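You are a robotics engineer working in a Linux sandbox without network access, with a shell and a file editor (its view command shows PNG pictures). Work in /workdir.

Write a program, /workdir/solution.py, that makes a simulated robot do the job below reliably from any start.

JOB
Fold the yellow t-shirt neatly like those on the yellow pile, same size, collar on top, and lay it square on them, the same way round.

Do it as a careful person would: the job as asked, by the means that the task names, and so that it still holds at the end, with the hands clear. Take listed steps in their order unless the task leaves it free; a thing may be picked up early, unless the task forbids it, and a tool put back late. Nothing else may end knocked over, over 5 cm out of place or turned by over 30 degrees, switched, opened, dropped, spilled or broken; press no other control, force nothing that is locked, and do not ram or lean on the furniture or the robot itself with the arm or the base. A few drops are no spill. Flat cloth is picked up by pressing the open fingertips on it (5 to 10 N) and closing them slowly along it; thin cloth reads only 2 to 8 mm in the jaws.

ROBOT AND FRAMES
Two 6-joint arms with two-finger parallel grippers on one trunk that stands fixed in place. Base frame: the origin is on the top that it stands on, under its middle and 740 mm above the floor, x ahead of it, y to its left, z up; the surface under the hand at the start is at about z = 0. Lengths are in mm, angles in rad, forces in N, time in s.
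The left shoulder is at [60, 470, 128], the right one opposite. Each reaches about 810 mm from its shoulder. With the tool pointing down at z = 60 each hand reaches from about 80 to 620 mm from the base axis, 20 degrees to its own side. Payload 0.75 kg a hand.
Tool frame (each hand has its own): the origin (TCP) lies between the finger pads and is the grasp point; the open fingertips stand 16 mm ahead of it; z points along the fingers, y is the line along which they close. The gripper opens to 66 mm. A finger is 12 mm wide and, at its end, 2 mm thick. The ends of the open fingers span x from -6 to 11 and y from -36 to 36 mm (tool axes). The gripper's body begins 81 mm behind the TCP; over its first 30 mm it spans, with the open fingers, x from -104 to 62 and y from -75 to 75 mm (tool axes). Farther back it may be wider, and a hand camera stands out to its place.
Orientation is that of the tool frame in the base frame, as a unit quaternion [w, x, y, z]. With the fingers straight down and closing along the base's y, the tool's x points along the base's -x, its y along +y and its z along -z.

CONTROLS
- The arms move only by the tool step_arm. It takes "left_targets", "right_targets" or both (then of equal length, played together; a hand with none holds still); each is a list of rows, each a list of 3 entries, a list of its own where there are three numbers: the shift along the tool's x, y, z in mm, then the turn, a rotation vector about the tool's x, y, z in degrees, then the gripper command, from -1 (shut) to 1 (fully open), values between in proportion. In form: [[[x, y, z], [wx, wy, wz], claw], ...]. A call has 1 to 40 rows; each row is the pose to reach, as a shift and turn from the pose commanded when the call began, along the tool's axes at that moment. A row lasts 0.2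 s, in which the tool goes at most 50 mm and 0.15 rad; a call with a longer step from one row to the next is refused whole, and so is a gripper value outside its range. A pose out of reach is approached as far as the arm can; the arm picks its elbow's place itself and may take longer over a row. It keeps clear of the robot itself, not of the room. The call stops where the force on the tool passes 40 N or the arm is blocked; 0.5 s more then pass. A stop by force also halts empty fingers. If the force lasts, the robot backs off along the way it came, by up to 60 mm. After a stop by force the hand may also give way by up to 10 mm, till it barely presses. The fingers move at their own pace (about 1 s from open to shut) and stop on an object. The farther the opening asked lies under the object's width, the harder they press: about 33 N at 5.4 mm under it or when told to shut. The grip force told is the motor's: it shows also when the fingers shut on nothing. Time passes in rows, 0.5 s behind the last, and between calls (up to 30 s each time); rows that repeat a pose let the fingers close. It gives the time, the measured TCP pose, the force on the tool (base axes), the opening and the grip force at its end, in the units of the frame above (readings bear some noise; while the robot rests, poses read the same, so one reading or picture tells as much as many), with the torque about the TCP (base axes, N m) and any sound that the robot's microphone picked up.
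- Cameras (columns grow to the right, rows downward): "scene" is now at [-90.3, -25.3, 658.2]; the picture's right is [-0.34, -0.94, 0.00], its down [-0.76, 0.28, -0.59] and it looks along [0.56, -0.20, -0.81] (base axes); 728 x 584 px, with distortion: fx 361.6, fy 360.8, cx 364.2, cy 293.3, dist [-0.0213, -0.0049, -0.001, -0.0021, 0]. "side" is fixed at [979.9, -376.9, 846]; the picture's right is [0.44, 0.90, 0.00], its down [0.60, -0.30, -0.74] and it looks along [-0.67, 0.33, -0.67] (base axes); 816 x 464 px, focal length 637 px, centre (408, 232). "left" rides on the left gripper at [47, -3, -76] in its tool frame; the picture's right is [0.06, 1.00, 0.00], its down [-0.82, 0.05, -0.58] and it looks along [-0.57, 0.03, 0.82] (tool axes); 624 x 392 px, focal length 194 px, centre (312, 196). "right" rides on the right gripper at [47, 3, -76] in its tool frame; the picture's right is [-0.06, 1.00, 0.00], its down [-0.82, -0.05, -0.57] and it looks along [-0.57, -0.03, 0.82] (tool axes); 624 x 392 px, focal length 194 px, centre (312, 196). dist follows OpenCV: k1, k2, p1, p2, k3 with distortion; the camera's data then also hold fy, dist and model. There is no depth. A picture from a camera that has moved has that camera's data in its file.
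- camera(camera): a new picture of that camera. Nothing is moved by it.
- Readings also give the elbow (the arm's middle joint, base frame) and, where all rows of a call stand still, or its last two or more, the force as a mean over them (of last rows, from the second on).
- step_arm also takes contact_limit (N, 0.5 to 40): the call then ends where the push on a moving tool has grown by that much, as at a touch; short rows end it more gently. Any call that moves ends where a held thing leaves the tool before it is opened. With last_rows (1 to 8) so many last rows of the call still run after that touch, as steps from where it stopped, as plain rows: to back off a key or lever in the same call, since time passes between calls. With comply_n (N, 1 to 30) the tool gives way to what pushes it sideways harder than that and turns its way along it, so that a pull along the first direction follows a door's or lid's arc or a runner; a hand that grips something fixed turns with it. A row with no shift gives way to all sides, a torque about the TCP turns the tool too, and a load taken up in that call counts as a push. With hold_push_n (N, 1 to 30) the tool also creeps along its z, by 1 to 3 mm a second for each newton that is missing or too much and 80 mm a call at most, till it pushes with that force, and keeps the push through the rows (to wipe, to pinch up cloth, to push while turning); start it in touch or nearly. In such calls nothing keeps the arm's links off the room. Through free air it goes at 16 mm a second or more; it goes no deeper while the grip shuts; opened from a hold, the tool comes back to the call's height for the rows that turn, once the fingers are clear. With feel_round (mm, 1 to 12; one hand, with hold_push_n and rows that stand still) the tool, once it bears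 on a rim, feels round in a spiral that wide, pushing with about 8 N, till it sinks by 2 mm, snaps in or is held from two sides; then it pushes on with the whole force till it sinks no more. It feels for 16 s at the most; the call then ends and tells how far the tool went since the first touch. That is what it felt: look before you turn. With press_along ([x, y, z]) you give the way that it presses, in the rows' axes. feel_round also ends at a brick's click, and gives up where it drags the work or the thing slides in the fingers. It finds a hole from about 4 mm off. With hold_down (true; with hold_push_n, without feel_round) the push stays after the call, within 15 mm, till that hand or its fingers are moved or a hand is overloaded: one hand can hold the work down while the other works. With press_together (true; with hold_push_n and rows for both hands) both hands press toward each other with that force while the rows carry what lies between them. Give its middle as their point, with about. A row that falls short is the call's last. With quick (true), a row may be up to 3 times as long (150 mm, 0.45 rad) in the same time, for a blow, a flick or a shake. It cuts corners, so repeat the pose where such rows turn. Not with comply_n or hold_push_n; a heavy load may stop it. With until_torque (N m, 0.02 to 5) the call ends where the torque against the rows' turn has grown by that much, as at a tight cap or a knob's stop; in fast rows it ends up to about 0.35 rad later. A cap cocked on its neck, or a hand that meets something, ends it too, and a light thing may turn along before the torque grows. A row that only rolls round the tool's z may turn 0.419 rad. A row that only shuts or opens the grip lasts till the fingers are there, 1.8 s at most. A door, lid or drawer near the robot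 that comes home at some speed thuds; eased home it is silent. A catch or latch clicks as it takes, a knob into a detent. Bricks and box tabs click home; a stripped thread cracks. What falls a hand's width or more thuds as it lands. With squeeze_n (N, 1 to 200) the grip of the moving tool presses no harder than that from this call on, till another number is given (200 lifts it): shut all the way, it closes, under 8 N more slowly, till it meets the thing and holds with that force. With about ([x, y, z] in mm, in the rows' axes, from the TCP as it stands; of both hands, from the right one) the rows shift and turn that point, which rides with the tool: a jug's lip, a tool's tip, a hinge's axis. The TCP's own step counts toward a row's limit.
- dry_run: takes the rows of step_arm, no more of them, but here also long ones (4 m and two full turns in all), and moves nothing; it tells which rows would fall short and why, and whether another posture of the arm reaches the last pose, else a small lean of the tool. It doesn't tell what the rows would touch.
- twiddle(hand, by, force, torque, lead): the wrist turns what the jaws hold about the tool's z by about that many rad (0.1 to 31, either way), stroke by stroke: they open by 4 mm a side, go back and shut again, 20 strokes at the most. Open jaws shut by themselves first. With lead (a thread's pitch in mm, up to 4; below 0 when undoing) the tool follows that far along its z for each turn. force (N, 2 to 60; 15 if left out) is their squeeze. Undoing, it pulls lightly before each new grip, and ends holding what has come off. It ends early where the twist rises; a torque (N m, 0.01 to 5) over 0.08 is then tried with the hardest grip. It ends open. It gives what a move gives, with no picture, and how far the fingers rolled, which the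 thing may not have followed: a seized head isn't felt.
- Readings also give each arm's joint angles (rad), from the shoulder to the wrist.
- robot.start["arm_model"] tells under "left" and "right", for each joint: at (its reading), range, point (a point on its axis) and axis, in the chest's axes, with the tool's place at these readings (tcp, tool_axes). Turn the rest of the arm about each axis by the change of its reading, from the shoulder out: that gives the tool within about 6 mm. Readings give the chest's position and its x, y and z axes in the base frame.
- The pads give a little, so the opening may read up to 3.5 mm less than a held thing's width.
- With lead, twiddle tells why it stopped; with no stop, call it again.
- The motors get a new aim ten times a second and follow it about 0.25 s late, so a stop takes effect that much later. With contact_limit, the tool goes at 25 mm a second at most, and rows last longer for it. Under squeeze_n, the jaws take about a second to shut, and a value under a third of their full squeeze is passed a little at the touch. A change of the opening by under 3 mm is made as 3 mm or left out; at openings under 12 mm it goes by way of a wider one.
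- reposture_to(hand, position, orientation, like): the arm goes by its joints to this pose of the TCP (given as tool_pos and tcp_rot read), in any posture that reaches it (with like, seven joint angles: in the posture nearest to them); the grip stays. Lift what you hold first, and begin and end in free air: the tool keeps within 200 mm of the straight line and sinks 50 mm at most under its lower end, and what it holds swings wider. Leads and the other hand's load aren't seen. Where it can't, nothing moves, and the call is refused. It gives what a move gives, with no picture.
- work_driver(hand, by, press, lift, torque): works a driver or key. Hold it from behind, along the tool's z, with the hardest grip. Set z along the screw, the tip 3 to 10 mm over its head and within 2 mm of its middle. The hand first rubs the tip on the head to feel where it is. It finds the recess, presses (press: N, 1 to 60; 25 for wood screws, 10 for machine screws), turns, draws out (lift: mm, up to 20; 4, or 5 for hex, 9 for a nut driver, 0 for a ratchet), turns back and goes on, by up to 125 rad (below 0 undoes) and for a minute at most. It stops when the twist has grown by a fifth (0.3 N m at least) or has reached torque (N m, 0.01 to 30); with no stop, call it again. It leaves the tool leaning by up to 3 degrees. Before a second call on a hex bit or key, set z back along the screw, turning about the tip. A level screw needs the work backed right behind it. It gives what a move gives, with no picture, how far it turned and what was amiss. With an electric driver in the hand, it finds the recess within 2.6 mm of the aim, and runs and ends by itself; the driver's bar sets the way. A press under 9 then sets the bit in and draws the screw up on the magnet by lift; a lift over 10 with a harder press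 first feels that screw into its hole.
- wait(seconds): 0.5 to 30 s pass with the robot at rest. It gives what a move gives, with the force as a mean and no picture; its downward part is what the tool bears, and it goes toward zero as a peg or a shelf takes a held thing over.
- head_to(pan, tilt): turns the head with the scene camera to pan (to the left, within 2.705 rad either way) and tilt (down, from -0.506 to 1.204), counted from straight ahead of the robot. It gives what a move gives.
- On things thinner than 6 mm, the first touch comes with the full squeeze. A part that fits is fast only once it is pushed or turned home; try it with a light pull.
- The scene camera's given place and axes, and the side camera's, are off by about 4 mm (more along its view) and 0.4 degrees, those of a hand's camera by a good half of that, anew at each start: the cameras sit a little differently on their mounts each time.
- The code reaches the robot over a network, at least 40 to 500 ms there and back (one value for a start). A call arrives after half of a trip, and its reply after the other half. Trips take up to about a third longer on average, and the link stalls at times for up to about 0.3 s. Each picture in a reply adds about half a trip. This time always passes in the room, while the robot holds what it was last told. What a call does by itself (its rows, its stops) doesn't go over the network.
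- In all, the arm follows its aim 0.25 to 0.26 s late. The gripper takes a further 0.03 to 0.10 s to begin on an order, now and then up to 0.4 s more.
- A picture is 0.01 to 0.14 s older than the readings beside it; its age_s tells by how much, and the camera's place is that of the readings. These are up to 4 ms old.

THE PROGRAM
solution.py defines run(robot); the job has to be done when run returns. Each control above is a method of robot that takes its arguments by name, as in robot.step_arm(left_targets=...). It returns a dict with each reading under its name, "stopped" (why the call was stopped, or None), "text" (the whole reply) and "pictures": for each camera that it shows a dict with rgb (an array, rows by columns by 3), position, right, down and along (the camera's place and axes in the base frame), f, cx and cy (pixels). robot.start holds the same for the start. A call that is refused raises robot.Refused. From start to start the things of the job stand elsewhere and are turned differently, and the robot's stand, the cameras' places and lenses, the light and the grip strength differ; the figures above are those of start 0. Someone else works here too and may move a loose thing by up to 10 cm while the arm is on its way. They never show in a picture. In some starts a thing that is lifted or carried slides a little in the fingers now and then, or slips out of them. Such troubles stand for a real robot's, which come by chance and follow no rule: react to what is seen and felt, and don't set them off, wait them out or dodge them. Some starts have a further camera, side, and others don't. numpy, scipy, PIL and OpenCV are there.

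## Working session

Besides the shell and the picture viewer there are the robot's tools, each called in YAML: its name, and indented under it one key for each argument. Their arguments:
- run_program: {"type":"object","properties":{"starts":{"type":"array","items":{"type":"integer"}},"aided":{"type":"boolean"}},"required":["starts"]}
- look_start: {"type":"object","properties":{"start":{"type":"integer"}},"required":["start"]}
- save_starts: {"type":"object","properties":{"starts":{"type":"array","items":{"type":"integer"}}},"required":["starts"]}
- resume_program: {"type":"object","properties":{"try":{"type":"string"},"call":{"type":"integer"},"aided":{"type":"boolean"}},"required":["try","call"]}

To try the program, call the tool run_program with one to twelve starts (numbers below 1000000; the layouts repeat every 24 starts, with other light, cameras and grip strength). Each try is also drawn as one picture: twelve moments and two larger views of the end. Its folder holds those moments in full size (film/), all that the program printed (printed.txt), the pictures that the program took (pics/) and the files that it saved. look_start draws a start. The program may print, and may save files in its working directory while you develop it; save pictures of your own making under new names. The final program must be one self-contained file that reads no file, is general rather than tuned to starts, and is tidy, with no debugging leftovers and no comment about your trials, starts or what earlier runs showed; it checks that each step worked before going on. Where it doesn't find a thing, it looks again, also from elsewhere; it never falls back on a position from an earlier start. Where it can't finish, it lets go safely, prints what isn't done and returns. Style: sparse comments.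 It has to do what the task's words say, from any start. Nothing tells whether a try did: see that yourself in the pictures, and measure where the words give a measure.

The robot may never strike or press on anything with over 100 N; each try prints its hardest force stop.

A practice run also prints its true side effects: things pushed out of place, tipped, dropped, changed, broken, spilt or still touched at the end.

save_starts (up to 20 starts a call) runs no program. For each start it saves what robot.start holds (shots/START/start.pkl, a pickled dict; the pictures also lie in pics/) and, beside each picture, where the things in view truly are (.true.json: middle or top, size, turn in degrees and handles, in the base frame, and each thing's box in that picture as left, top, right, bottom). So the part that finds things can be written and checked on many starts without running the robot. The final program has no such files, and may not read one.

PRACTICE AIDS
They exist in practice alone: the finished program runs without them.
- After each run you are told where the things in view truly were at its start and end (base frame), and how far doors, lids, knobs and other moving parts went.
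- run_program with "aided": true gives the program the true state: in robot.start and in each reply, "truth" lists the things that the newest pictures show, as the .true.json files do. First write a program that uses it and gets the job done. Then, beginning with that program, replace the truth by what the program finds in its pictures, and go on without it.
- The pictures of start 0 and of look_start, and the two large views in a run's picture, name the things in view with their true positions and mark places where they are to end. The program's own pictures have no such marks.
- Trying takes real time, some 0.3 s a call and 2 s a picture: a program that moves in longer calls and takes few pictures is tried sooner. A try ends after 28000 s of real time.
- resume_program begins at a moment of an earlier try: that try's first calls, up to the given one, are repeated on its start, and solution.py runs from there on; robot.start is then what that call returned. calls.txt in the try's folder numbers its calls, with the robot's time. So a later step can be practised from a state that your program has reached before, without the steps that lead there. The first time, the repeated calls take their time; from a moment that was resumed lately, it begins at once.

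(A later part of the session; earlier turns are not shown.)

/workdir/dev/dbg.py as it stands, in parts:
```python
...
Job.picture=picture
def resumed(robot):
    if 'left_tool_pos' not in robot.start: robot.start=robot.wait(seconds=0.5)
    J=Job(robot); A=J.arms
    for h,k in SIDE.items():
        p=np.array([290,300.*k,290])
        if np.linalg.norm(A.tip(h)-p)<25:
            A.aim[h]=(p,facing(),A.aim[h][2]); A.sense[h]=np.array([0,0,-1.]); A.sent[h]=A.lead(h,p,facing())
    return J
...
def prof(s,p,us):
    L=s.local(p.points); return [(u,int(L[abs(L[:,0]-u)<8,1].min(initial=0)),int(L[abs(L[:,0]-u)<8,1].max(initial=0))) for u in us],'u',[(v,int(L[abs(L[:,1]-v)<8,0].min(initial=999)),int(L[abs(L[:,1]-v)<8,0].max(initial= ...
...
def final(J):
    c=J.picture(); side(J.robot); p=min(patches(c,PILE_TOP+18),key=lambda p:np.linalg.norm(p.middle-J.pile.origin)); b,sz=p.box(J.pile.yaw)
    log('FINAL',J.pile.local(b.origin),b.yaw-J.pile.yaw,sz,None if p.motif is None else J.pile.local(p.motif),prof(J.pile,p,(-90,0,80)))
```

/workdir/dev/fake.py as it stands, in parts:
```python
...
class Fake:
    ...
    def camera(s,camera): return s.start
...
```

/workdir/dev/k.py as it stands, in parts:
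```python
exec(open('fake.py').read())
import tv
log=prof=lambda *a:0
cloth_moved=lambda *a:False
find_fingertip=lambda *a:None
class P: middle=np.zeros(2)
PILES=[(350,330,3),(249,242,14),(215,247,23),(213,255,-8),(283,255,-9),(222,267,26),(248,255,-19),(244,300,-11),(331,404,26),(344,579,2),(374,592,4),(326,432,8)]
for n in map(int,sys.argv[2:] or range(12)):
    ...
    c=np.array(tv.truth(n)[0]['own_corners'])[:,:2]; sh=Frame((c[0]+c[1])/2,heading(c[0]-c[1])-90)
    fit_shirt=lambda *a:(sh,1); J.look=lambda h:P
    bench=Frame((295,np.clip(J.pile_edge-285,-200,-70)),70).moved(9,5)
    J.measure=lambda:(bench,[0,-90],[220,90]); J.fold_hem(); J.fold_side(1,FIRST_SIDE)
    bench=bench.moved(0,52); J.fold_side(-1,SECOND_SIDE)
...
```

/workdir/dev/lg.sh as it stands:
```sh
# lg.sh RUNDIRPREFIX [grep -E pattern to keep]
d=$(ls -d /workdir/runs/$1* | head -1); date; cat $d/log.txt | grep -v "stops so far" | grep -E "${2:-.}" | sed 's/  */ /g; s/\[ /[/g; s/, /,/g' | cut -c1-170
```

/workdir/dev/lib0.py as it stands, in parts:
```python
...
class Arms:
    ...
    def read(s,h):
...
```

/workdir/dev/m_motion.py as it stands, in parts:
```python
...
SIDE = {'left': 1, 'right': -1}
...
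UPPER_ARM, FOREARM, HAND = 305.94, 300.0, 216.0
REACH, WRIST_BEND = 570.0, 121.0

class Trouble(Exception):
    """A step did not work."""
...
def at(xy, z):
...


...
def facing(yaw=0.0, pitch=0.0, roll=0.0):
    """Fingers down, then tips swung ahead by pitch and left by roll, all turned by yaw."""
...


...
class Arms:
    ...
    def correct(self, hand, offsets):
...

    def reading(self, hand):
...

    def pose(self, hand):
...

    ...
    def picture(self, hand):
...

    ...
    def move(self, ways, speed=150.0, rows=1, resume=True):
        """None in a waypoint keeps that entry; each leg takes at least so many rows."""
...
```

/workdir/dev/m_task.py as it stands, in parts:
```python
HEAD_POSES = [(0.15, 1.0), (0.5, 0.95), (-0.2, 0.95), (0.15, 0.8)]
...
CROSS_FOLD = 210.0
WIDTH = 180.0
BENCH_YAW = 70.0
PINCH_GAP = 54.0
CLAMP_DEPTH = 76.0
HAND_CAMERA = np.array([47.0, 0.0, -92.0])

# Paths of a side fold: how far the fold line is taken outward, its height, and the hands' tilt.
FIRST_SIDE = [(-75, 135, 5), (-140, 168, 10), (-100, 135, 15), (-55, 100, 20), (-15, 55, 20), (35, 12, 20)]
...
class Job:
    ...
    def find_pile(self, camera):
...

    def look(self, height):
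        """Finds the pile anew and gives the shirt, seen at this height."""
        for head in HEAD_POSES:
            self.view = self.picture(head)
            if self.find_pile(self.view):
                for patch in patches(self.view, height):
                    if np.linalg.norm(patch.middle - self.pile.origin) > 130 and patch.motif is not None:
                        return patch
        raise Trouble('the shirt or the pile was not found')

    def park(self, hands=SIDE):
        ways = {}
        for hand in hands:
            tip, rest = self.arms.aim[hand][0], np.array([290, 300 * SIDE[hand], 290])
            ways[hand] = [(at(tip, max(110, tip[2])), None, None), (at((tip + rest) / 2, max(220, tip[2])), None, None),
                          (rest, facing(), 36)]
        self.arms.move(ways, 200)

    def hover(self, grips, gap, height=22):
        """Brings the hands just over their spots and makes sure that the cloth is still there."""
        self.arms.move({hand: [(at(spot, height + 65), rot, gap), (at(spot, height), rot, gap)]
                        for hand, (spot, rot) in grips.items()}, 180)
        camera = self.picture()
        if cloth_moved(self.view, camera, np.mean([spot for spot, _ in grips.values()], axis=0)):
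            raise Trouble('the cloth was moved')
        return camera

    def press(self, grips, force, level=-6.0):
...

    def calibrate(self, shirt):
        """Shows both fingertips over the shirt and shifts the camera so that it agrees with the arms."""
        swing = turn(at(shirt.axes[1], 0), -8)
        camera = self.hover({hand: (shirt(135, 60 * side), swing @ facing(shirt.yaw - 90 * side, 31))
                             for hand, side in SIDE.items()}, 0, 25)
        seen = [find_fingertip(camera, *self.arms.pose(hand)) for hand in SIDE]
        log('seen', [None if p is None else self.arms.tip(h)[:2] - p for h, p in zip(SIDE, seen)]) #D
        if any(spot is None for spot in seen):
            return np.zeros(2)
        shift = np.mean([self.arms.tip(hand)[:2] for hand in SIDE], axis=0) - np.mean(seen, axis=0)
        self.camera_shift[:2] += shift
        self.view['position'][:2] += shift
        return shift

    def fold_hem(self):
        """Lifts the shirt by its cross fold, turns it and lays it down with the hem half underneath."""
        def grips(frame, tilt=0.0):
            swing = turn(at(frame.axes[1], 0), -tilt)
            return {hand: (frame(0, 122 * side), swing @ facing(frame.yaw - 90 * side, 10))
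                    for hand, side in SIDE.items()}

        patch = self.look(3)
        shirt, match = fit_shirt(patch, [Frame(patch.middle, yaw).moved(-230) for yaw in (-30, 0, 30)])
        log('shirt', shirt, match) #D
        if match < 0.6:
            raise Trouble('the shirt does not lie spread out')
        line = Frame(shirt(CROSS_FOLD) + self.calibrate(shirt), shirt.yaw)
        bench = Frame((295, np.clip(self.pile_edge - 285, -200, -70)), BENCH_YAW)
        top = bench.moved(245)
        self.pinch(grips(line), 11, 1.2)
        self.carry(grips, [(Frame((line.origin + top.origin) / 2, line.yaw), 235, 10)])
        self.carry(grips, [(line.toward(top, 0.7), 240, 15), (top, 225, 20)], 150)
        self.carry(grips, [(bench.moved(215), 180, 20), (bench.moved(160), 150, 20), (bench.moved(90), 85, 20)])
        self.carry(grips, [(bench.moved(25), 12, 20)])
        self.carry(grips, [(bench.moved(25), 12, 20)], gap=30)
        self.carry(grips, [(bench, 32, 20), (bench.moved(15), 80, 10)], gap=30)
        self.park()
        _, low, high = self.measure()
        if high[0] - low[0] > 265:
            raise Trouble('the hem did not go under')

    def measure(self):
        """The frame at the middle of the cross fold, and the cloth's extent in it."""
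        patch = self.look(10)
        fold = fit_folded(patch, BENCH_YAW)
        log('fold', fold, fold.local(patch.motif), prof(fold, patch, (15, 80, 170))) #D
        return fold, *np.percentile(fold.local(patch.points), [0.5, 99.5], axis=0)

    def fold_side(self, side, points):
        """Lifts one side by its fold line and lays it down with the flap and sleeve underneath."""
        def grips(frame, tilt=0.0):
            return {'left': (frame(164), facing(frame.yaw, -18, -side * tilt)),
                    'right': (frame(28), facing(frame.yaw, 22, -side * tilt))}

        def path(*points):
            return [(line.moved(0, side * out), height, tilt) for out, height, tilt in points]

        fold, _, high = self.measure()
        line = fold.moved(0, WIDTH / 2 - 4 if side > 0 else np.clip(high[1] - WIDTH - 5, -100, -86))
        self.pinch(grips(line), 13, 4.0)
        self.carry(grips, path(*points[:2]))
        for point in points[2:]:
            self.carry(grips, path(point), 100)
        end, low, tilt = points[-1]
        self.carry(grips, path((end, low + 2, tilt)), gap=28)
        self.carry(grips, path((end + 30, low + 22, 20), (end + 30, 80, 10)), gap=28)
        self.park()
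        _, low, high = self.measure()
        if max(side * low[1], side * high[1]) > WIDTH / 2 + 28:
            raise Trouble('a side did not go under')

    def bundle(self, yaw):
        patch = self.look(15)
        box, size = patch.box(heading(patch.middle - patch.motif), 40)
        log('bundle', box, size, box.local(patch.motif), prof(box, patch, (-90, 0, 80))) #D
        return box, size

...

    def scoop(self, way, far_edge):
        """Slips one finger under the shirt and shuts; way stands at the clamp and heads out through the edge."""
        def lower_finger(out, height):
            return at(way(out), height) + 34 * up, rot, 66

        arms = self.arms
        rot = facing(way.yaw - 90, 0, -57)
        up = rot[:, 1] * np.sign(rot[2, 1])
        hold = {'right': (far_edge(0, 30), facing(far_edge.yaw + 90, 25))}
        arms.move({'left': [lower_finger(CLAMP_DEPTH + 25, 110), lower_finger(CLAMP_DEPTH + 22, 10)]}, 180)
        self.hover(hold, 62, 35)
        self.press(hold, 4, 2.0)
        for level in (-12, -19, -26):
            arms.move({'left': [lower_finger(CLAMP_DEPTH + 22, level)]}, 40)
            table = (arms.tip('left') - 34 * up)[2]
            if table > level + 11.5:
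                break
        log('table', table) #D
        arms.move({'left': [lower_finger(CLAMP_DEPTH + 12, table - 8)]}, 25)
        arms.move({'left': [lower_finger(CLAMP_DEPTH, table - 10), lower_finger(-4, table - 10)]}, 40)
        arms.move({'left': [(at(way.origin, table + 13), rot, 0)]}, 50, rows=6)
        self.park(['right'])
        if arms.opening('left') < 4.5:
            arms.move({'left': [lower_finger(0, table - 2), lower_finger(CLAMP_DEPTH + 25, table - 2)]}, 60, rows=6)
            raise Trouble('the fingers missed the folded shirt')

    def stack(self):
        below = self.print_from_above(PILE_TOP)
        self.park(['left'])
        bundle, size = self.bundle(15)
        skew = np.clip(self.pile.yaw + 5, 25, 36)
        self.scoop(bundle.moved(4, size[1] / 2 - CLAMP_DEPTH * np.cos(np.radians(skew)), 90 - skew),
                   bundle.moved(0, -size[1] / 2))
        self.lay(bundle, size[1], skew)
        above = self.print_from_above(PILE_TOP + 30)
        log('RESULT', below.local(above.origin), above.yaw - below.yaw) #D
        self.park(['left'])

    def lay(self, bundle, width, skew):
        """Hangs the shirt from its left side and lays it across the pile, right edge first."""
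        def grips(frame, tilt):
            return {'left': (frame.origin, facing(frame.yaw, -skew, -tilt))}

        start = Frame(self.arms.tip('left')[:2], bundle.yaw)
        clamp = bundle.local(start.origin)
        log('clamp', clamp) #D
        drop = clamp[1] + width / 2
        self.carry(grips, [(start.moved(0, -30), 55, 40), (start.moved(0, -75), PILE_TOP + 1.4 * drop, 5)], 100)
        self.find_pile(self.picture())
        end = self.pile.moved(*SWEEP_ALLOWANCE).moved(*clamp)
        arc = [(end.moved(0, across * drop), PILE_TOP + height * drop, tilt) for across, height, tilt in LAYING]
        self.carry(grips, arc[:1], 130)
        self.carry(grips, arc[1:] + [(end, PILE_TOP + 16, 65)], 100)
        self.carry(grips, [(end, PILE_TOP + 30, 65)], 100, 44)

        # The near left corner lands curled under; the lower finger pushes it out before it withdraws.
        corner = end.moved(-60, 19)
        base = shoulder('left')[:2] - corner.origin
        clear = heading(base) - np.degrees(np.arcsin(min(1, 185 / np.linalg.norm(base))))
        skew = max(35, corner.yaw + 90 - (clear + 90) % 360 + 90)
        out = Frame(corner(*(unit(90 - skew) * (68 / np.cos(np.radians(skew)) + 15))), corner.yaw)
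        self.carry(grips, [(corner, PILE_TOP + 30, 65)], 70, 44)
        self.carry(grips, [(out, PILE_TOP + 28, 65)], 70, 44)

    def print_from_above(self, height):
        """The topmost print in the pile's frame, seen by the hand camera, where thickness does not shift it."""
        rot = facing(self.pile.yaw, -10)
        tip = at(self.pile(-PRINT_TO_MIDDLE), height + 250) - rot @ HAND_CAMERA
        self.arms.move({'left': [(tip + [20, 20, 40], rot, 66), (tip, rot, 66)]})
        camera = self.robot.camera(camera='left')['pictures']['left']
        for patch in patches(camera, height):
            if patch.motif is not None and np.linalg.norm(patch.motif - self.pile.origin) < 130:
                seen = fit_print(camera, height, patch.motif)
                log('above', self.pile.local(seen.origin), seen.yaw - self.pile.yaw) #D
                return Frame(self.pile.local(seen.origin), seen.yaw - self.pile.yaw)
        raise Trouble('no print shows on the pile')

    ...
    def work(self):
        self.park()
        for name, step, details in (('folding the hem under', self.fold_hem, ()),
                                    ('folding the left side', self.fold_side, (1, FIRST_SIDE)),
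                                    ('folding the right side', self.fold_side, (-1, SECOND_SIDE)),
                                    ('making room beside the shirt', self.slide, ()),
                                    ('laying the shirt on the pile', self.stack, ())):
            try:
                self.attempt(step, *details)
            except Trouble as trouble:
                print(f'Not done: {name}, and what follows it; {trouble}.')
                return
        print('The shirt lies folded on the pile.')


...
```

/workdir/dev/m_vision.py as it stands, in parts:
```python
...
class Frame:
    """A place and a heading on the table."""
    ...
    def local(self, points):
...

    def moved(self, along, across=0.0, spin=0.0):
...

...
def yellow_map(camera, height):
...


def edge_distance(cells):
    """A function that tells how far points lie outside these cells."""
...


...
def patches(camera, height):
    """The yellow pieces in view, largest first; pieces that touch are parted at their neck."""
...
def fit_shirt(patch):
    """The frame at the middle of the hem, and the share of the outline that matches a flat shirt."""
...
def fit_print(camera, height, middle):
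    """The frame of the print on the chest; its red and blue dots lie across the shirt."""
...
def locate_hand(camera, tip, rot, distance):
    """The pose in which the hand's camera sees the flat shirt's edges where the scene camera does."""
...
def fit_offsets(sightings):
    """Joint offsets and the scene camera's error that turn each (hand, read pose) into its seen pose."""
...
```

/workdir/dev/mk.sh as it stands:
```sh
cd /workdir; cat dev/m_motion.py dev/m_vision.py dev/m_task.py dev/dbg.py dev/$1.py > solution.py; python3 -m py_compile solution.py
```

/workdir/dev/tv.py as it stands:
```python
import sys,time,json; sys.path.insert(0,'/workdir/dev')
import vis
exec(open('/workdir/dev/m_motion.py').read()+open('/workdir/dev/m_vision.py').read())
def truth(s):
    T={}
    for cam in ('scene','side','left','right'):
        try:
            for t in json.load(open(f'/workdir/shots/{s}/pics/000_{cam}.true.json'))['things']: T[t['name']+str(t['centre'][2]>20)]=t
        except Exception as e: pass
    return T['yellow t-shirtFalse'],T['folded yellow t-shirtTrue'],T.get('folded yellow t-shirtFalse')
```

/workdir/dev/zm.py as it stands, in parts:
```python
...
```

```bash
cd /workdir/dev; bash lg.sh 031_start2 | tail -22 | cut -c1-120
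python3 - <<'E'
s=open('m_motion.py').read()
s=s.replace("570.0, 121.0","570.0, 119.0")
open('m_motion.py','w').write(s)
s=open('m_task.py').read()
a=s.index('    def look('); b=s.index('    def park(')
s=s[:a]+'''    def look(self, height, thickness):
        """Finds the pile anew and gives the shirt, whose edges lie at height and whose print at thickness."""
        for head in HEAD_POSES:
            self.view = self.picture(head)
            if not self.find_pile(self.view):
                continue
            for patch in patches(self.view, height):
                if np.linalg.norm(patch.middle - self.pile.origin) > 130 and patch.motif is not None:
                    eye = self.view['position']
                    patch.motif += (eye[:2] - patch.motif) * (thickness - height) / (eye[2] - height)
                    return patch
        raise Trouble('the shirt or the pile was not found')

'''+s[b:]
a=s.index('    def calibrate('); b=s.index('    def fold_hem(')
s=s[:a]+'''    def flat_shirt(self):
        patch = self.look(3, 3)
        shirt, match = fit_shirt(patch)
        log('shirt', shirt, match) #D
        if match < 0.6:
            raise Trouble('the shirt does not lie spread out')
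        return shirt, patch

    def calibrate(self):
        """Looks at the flat shirt with both hands, to make the arms and the scene camera agree."""
        shirt, patch = self.flat_shirt()
        distance = edge_distance(patch.cells & yellow_map(self.view, 3))
        sightings = []
        for along, across, height, yaw, pitch, roll in SIGHTINGS:
            self.arms.move({hand: [(at(shirt(along, across * side), height),
                                    facing(shirt.yaw + yaw * side, pitch, roll * side), PINCH_GAP)]
                            for hand, side in SIDE.items()})
            for hand in SIDE:
                seen = locate_hand(self.arms.picture(hand), *self.arms.pose(hand), distance)
                if seen:
                    sightings.append((hand, self.arms.reading(hand), seen))
        self.park()
        if cloth_moved(self.view, self.picture(), patch.middle):
            raise Trouble('the shirt was moved')
        offsets, scene_error = fit_offsets(sightings)
        log('seen', len(sightings), offsets, scene_error) #D
        self.camera_shift -= scene_error
        for hand in SIDE:
            self.arms.correct(hand, offsets[hand])

'''+s[b:]
a=s.index("        patch = self.look(3)\n"); b=s.index("        bench = Frame((295")
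s=s[:a]+"        line = self.flat_shirt()[0].moved(CROSS_FOLD)\n"+s[b:]
s=s.replace('''        _, low, high = self.measure()
        if high[0]''','''        _, low, high = self.measure(0)
        if high[0]''')
s=s.replace('''def measure(self):
        """The frame at the middle of the cross fold, and the cloth's extent in it."""
        patch = self.look(10)''','''def measure(self, sides_folded):
        """The frame at the middle of the cross fold, and the cloth's extent in it."""
        patch = self.look(10, 10 + 9 * sides_folded)''')
s=s.replace("fold, _, high = self.measure()","fold, _, high = self.measure(side < 0)")
s=s.replace("_, low, high = self.measure()\n        if max","_, low, high = self.measure(1 + (side < 0))\n        if max")
s=s.replace("WIDTH / 2 - 4 if side > 0 else np.clip(high[1] - WIDTH - 5, -100, -86)","WIDTH / 2 - 1 if side > 0 else np.clip(high[1] - WIDTH - 6, -102, -90)").replace("WIDTH = 180.0","WIDTH = 184.0")
a=s.index('    def bundle('); b=s.index('    def scoop(')
s=s[:a]+'''    def bundle(self):
        patch = self.look(14, THICKNESS)
        box, size = patch.box(fit_print(self.view, THICKNESS, patch.motif).yaw)
        log('bundle', box, size, box.local(patch.motif), prof(box, patch, (-90, 0, 80))) #D
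        return box, size

    def slide(self):
        """Slides and turns the folded shirt to where the left hand has room at its left edge."""
        for _ in range(4):
            bundle, _ = self.bundle()
            goal = Frame((315, np.clip(self.pile_edge - 270, -190, -20)), 15)
            if np.linalg.norm(bundle.origin - goal.origin) < 30 and abs(bundle.yaw - goal.yaw) < 10:
                return
            grips = {'right': (bundle.origin, facing(bundle.yaw))}
            self.hover(grips, 62, 35)
            self.press(grips, 9, -1.0)
            level = self.arms.aim['right'][0][2]
            self.arms.move({'right': [(at(goal.origin, level), facing(goal.yaw), None)]}, rows=14)
            self.park(['right'])
        raise Trouble('the shirt did not slide along')

'''+s[b:]
s=s.replace("self.bundle(15)","self.bundle()")
s=s.replace("PINCH_GAP = 54.0\n","PINCH_GAP = 54.0\nTHICKNESS = 29.0\n")
s=s.replace("# Paths of a side fold","""# Hand poses over the flat shirt: along, across, height, yaw, pitch, roll.
SIGHTINGS = [(210, 122, 150, -90, 10, 0), (110, 45, 120, -15, -15, -50), (170, 90, 160, 75, -20, 0)]
# Paths of a side fold""")
s=s.replace('''        for level in (-12, -19, -26):
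            arms.move({'left': [lower_finger(CLAMP_DEPTH + 22, level)]}, 40)''','''        for level in (-3, -9, -15, -21):
            arms.move({'left': [lower_finger(CLAMP_DEPTH + 22, level)]}, 25)''').replace("table > level + 11.5","table > level + 7")
s=s.replace("CLAMP_DEPTH + 22, 10)]}, 180)","CLAMP_DEPTH + 22, 14)]}, 180)")
s=s.replace("table - 8)]}, 25)","table - 7)]}, 25)").replace("lower_finger(CLAMP_DEPTH, table - 10), lower_finger(-4, table - 10)","lower_finger(CLAMP_DEPTH, table - 9), lower_finger(-4, table - 9)")
s=s.replace("PILE_TOP + 30, 65)","PILE_TOP + 33, 65)").replace("PILE_TOP + 28, 65)","PILE_TOP + 33, 65)")
s=s.replace("camera = self.robot.camera(camera='left')['pictures']['left']","camera = self.arms.picture('left')")
s=s.replace('''            raise Trouble('the cloth was moved')
        return camera
''','''            raise Trouble('the cloth was moved')
''').replace('''        camera = self.picture()
        if cloth_moved(self.view, camera, np''','''        if cloth_moved(self.view, self.picture(), np''')
s=s.replace("(('folding the hem under', self.fold_hem, ()),","(('finding the shirt', self.calibrate, ()),\n                                    ('folding the hem under', self.fold_hem, ()),")
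open('m_task.py','w').write(s)
s=open('k.py').read()
s=s.replace("fit_shirt=lambda *a:(sh,1); J.look=lambda h:P","fit_shirt=lambda *a:(sh,1); J.look=lambda *h:P; J.view=J.picture(); P.cells=yellow_map(J.view,3); locate_hand=lambda *a:None; J.calibrate()").replace("J.measure=lambda:","J.measure=lambda a:")
open('k.py','w').write(s)
s=open('dbg.py').read()
s=s.replace("def resumed(robot):","def resumed(robot,cal=None):").replace("    J=Job(robot); A=J.arms\n","""    J=Job(robot); A=J.arms
    if cal: J.camera_shift[:2]=-np.array(cal[2]); A.correct('left',np.array(cal[0])); A.correct('right',np.array(cal[1]))
""")
open('dbg.py','w').write(s)
E
cat > full.py <<'E'
def run(robot):
    J=Job(robot); CAMS.update(park=['side'],lay=['side','scene']); J.work()
    try: final(J)
    except Exception as e: log('nofinal',e)
E
python3 k.py 0; python3 k.py 1 2 9 10 | grep calib;  bash mk.sh full
```

```text
park t155.5 w1197 | r [290 -300 290] e[-2 0 2] F[-9 -8 -12] op 35.5 0 
 T [[394,-118,6],[382,-135,20],[321,-105,29],[367,-160,1],[434,-126,2]] 59.0
clamp [6. 16.8]
lay t158.7 w1277 | l [337 -199 183] e[-2 -1 -8] F[2 -2 -6] op 8.1 32 
 T [[363,-156,127],[378,-168,146],[331,-179,190],[349,-200,105],[401,-128,108]] 217.0
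pile <[203.1 248.7] 23.8> (<[194.1 239.5] 24.3>,array([203.2,174.7])) 128.0
lay t162.7 w1370 | l [250 148 183] e[2 -2 0] F[10 -13 1] op 8.1 33 
 T [[304,190,155],[309,163,156],[261,146,204],[267,172,110],[335,203,134]] 242.0
lay t167.3 w1482 | l [214 261 58] e[2 -2 3] F[3 -1 8] op 8.1 32 
 T [[290,274,53],[280,256,56],[216,287,62],[249,219,43],[335,266,38]] 85.0
lay t168.7 w1513 | l [214 261 72] e[0 -1 0] F[3 -3 -8] op 43.7 0 
 T [[290,278,51],[280,261,54],[215,293,63],[249,223,41],[335,271,34]] 84.0
lay t170.5 w1546 | l [151 261 72] e[7 -2 4] F[-4 3 11] op 42.9 0 
 T [[258,275,49],[251,257,53],[182,284,59],[225,216,41],[308,274,36]] 84.0
lay t172.9 w1586 | l [211 362 70] e[1 -4 5] F[-13 -10 14] op 42.2 0 
 T [[311,364,49],[303,347,52],[237,379,58],[274,308,40],[361,360,35]] 83.0
print_from_above t176.3 w1635 | l [192 244 223] e[0 3 3] F[2 0 7] op 63.6 0 
 T [[285,385,43],[302,349,54],[234,383,63],[261,320,43],[354,362,43]] 102.0
above [62.5 44.9] -20.107411249268523
RESULT [87.4 45.2] -16.01584012291601
park t178.8 w1640 | l [290 300 290] e[-1 0 2] F[-9 6 -10] op 36.3 0 
FINAL [47.8 59.8] 0.0 [219.2 173.6] [53.3 47.5] ([(-90,0,0),(0,-22,144),(80,-30,150)],'u',[(-70,999,0),(0,-58,169),(70,-
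start 0
start 1
start 2
start 3
start 4
start 5
start 6
start 7
start 8
start 9
    ('calibrate', 'left') 40 [ -44.    1.   39.  -52.   72. -111.  478.] [-38.  53.  76.  -0. 101.  55. 571.   9.   0.]
    ('calibrate', 'right') 40 [ 33.   0.  67.   0.  59. -48. 426.] [ 38.  32.  91.  57. 101. 116. 505.  10.   0.]Traceback (most recent call last):
  File "/workdir/dev/k.py", line 17, in <module>
    J.bundle=lambda *y:(L.pop(0),np.array([215,180])); J.slide(); J.find_pile=lambda c:0; patches=lambda *a:[type('Q',(),dict(motif=J.pile.origin))]; fit_print=lambda *a:J.pile; J.stack()
                                                       ~~~~~~~^^
  File "<string>", line 607, in slide
Trouble: the shirt did not slide along
Traceback (most recent call last):
  File "/workdir/dev/k.py", line 17, in <module>
    J.bundle=lambda *y:(L.pop(0),np.array([215,180])); J.slide(); J.find_pile=lambda c:0; patches=lambda *a:[type('Q',(),dict(motif=J.pile.origin))]; fit_print=lambda *a:J.pile; J.stack()
                                                       ~~~~~~~^^
  File "<string>", line 607, in slide
Trouble: the shirt did not slide along
```

```bash
cd /workdir/dev; sed -i 's/-190,10/-190,-20/' k.py; python3 k.py 0 9 10 11
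```

```text
start 9
start 10
start 11
```

run_program:
  starts: [2,9]
  aided: true

```text
start 2: the program ran to its end; ended at 198 s after 116 calls; force stops 0; side effects: none; picture: runs/034_start2/film.png
truly, at the start (base frame, mm): yellow t-shirt middle [458.0, -56.0, 2.0], its own corners (two of the hem, then the upper outer ends) [[250.0, 139.0, 2.0], [207.0, -191.0, 2.0], [540.0, -321.0, 3.0], [605.0, 178.0, 3.0]], the middle of its top edge [657.0, -81.0, 4.0], 100% lying open; folded yellow t-shirt middle [215.0, 247.0, 31.0], turned -67.0 degrees; folded yellow t-shirt middle [228.0, 243.0, 10.0], turned -69.0 degrees; wooden chest middle [324.0, -455.0, 39.0], turned -90.0 degrees; wooden foot middle [239.0, -510.0, 17.0], turned -90.0 degrees; wooden pelvis middle [325.0, -560.0, 27.0], turned -90.0 degrees; wooden foot middle [239.0, -570.0, 17.0], turned -90.0 degrees
truly, at the end (base frame, mm): yellow t-shirt middle [201.0, 239.0, 57.0], its own corners (two of the hem, then the upper outer ends) [[237.0, 285.0, 44.0], [290.0, 249.0, 46.0], [225.0, 276.0, 71.0], [224.0, 213.0, 43.0]], the middle of its top edge [302.0, 305.0, 43.0], 29% lying open; folded yellow t-shirt middle [215.0, 247.0, 31.0], turned -67.0 degrees; folded yellow t-shirt middle [228.0, 243.0, 10.0], turned -69.0 degrees; wooden chest middle [324.0, -455.0, 39.0], turned -90.0 degrees; wooden foot middle [239.0, -510.0, 17.0], turned -90.0 degrees; wooden pelvis middle [325.0, -560.0, 27.0], turned -90.0 degrees; wooden foot middle [239.0, -570.0, 17.0], turned -90.0 degrees
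The shirt lies folded on the pile.

start 9: the program ran to its end; ended at 223 s after 122 calls; force stops 3, the hardest at 40 N; side effects: none; picture: runs/034_start9/film.png
truly, at the start (base frame, mm): yellow t-shirt middle [371.0, 128.0, 2.0], its own corners (two of the hem, then the upper outer ends) [[178.0, 337.0, 2.0], [111.0, 11.0, 2.0], [433.0, -142.0, 3.0], [534.0, 352.0, 3.0]], the middle of its top edge [570.0, 87.0, 2.0], 100% lying open; folded yellow t-shirt middle [344.0, 579.0, 31.0], turned -88.0 degrees; wooden chest middle [274.0, -255.0, 39.0], turned -90.0 degrees; folded yellow t-shirt middle [355.0, 572.0, 10.0], turned -91.0 degrees; wooden foot middle [189.0, -310.0, 17.0], turned -90.0 degrees; wooden pelvis middle [275.0, -360.0, 27.0], turned -90.0 degrees; wooden foot middle [189.0, -370.0, 17.0], turned -90.0 degrees
truly, at the end (base frame, mm): yellow t-shirt middle [306.0, -17.0, 11.0], its own corners (two of the hem, then the upper outer ends) [[372.0, 31.0, 1.0], [387.0, -14.0, 3.0], [328.0, 32.0, 9.0], [321.0, -34.0, 1.0]], the middle of its top edge [420.0, 16.0, 2.0], 30% lying open; wooden chest middle [274.0, -255.0, 39.0], turned -90.0 degrees; wooden pelvis middle [275.0, -360.0, 27.0], turned -90.0 degrees; wooden foot middle [189.0, -310.0, 17.0], turned -90.0 degrees; wooden foot middle [189.0, -370.0, 17.0], turned -90.0 degrees; figure plinth middle [245.0, -490.0, 15.0], turned -90.0 degrees; folded yellow t-shirt middle [344.0, 579.0, 31.0], turned -88.0 degrees; leaflet middle [538.0, -530.0, 133.0], turned -90.0 degrees; folded yellow t-shirt middle [355.0, 572.0, 10.0], turned -91.0 degrees; wooden thigh middle [304.0, -615.0, 51.0], turned -90.0 degrees; wooden head middle [244.0,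 -615.0, 32.0], turned -90.0 degrees
Not done: laying the shirt on the pile, and what follows it; a move ended early (stopped in row 5 (left hand): the force on the tool passed its limit at 40 N (the readings are from after the stop); the commanded pose is now the measured one).
```

```bash
cd /workdir/dev; bash lg.sh 034_start2 "^(fold |bundle|seen|shirt|above|RESULT|table|clamp|scoop|TROUBLE)" | uniq -w 22; bash lg.sh 034_start2 | sed -n '/^clamp/,$p' | grep -E "^(lay| T)"; bash lg.sh 034_start9 "^(fold |bundle|seen|shirt|above|RESULT|table|clamp|scoop|TROUBLE)" | uniq -w 22 | head -20 | cut -c1-140;  ls ../runs/034_start2/pics/*.png | xargs -n1 basename | sed 's/.png//' | tail -22| xargs
```

```text
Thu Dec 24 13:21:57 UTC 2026
shirt <[223.1 -28.3] -7.2> 1.0
seen 5 {'left': array([-0.5,-0.8,1.9,-0.2,-3.8,-3.8]),'right': array([-3.4,1.7,-1.5,5. ,2.9,-4.5])} [-7.2 1.1 0. ]
shirt <[230.3 -29.4] -7.2> 1.0
fold <[297.2 -157. ] 70.8> [80. -0.] ([(15,-166,161),(80,-203,214),(170,-183,186)],'u',[(-70,0,220),(0,-2,219),(70,-2,220)])
fold <[297.4 -157. ] 70.9> [80. 0.] ([(15,-166,161),(80,-203,214),(170,-183,186)],'u',[(-70,0,220),(0,-2,219),(70,-2,220)])
fold <[247.2 -141.2] 71.5> [85. -0.] ([(15,-166,83),(80,-223,88),(170,-186,85)],'u',[(-70,-2,222),(0,0,221),(70,0,220)])
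fold <[247.3 -141.1] 71.5> [84.9 0. ] ([(15,-166,83),(80,-223,88),(170,-186,85)],'u',[(-70,-3,222),(0,0,221),(70,0,220)])
fold <[240.7 -141.9] 69.8> [88. 0.] ([(15,-112,82),(80,-109,86),(170,-105,84)],'u',[(-70,0,223),(0,-2,220),(70,3,221)])
bundle <[287.5 -41.3] 69.6> [220.9 192.1] [-22.8 9.8] ([(-90,-100,93),(0,-94,97),(80,-93,95)],'u',[(-70,-108,106),(0,-112,110),(70,-108,116)])
bundle <[321.3 -149.3] 17.4> [213.7 189.6] [-23.6 9.2] ([(-90,-97,94),(0,-95,96),(80,-92,92)],'u',[(-70,-105,104),(0,-110,105),(70,-105,110)])
above [-35.6 2.6] -0.199994438747364
bundle <[321.4 -149.5] 16.8> [214. 189.2] [-23.8 9.2] ([(-90,-97,92),(0,-94,96),(80,-91,93)],'u',[(-70,-104,104),(0,-110,106),(70,-106,109)])
scoop t148.3 w799 | l [334 -44 43] e[0 1 4] F[3 -2 4] op 65.9 0 
scoop t156.0 w826 | l [334 -44 26] e[0 0 4] F[3 -2 5] op 65.9 0 
scoop t157.1 w835 | l [334 -44 20] e[0 0 9] F[2 2 9] op 65.9 0 
table -0.24972153892440474
scoop t158.4 w846 | l [332 -54 21] e[4 0 7] F[-8 15 8] op 65.9 0 
scoop t161.6 w874 | l [312 -144 19] e[9 2 10] F[-8 18 7] op 65.9 0 
scoop t163.9 w910 | l [317 -122 13] e[0 -2 2] F[7 -15 -6] op 10.4 32 
clamp [4.9 27.3]
above [-22.2 7.5] 5.78120234945882
RESULT [13.4 5. ] 5.981196788206184
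lay t173.2 w1023 | l [340 -194 213] e[-2 0 -6] F[4 -5 -5] op 9.6 30 
 T [[357,-163,159],[386,-161,148],[356,-168,209],[341,-206,142],[390,-122,150]] 242.0
lay t177.7 w1079 | l [264 127 213] e[0 -1 0] F[12 -14 4] op 9.2 28 
 T [[296,172,188],[334,155,160],[295,134,222],[259,143,146],[356,180,193]] 275.0
lay t183.1 w1150 | l [220 264 58] e[0 -1 3] F[2 -2 5] op 8.9 27 
 T [[264,287,43],[308,238,47],[251,278,70],[236,212,43],[325,287,40]] 94.0
lay t185.1 w1188 | l [220 264 75] e[-1 -1 1] F[7 -1 -10] op 43.7 0 
 T [[264,287,43],[308,237,47],[253,273,76],[236,212,43],[326,287,40]] 94.0
lay t187.6 w1211 | l [157 264 75] e[1 -1 3] F[-4 1 4] op 43.7 0 
 T [[237,285,44],[290,249,47],[224,276,72],[224,213,43],[302,305,43]] 93.0
lay t190.7 w1232 | l [213 364 75] e[1 -2 1] F[-8 -4 3] op 43.7 0 
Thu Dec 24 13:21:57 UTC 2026
shirt <[143.6 166.5] -11.3> 1.0
seen 6 {'left': array([-1.4,0.6,-0.5,3.6,-0.4,-4.8]),'right': array([0.5,-0. ,0. ,-2.5,0.1,0.7])} [-0.6 -5.8 0. ]
shirt <[144.3 172.6] -11.4> 1.0
fold <[298.7 -62.1] 70.7> [80.6 0. ] ([(15,-165,154),(80,-209,208),(170,-198,182)],'u',[(-70,-1,223),(0,-2,219),(70,-1,226)])
fold <[252.1 -42.2] 71.5> [80.2 0. ] ([(15,-171,89),(80,-217,93),(170,-202,96)],'u',[(-70,-2,220),(0,0,217),(70,-3,223)])
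fold <[252. -42.2] 71.4> [80.3 0. ] ([(15,-171,89),(80,-217,93),(170,-202,96)],'u',[(-70,-2,220),(0,0,217),(70,-3,223)])
fold <[253.1 -44. ] 71.8> [80.7 0. ] ([(15,-102,92),(80,-100,94),(170,-99,95)],'u',[(-70,0,218),(0,-1,214),(70,-2,219)])
bundle <[287.5 58.2] 72.4> [217.2 193.7] [-27.3 1.7] ([(-90,-98,95),(0,-96,99),(80,-96,96)],'u',[(-70,-109,107),(0,-108,104),(70,-109,112)])
bundle <[311.7 -19. ] 18.8> [211.5 192.1] [-28. 0.8] ([(-90,-90,98),(0,-97,97),(80,-98,92)],'u',[(-70,-110,105),(0,-106,101),(70,-104,109)])
above [-29.6 5.1] 0.3167354881171809
bundle <[311.6 -18.9] 17.9> [211.7 192.3] [-27.9 0.1] ([(-90,-91,96),(0,-97,97),(80,-97,93)],'u',[(-70,-108,106),(0,-106,101),(70,-105,107)]
scoop t148.4 w827 | l [317 87 43] e[0 1 2] F[3 0 4] op 65.6 0 
scoop t156.1 w854 | l [317 87 26] e[-1 1 4] F[-1 1 12] op 64.8 0 
scoop t157.2 w862 | l [317 87 20] e[0 1 10] F[-4 12 20] op 64.0 0 
table 0.7822839367463281
scoop t158.4 w872 | l [316 77 22] e[5 3 7] F[-10 23 18] op 64.7 0 
scoop t160.0 w886 | l [304 -14 20] e[20 81 10] F[2 -3 0] op 65.4 0 stopped in row 5 (left hand): the force on the tool passed its limit at 4
TROUBLE a move ended early (stopped in row 5 (left hand): the force on the tool passed its limit at 40 N (the readings are from after the st
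above [-29.5 5.6] 0.3561067869323695
091_left 093_side 094_scene 098_scene 107_side 110_side 111_scene 112_scene 114_side 115_scene 117_side 118_scene 120_side 121_scene 123_side 124_scene 126_side 127_scene 129_left 131_side 132_scene 133_side
```

```bash
cd /workdir/dev; P=225,240,70,170; python3 zm.py 034_start2 5 t94:321,-150,14,160 107:321,-150,14,170 115:240,180,120,190 118:$P 124:$P t91:215,247,42,160 t129:215,247,65,160 117:$P 123:$P 133:$P
```

```text
(no output)
```

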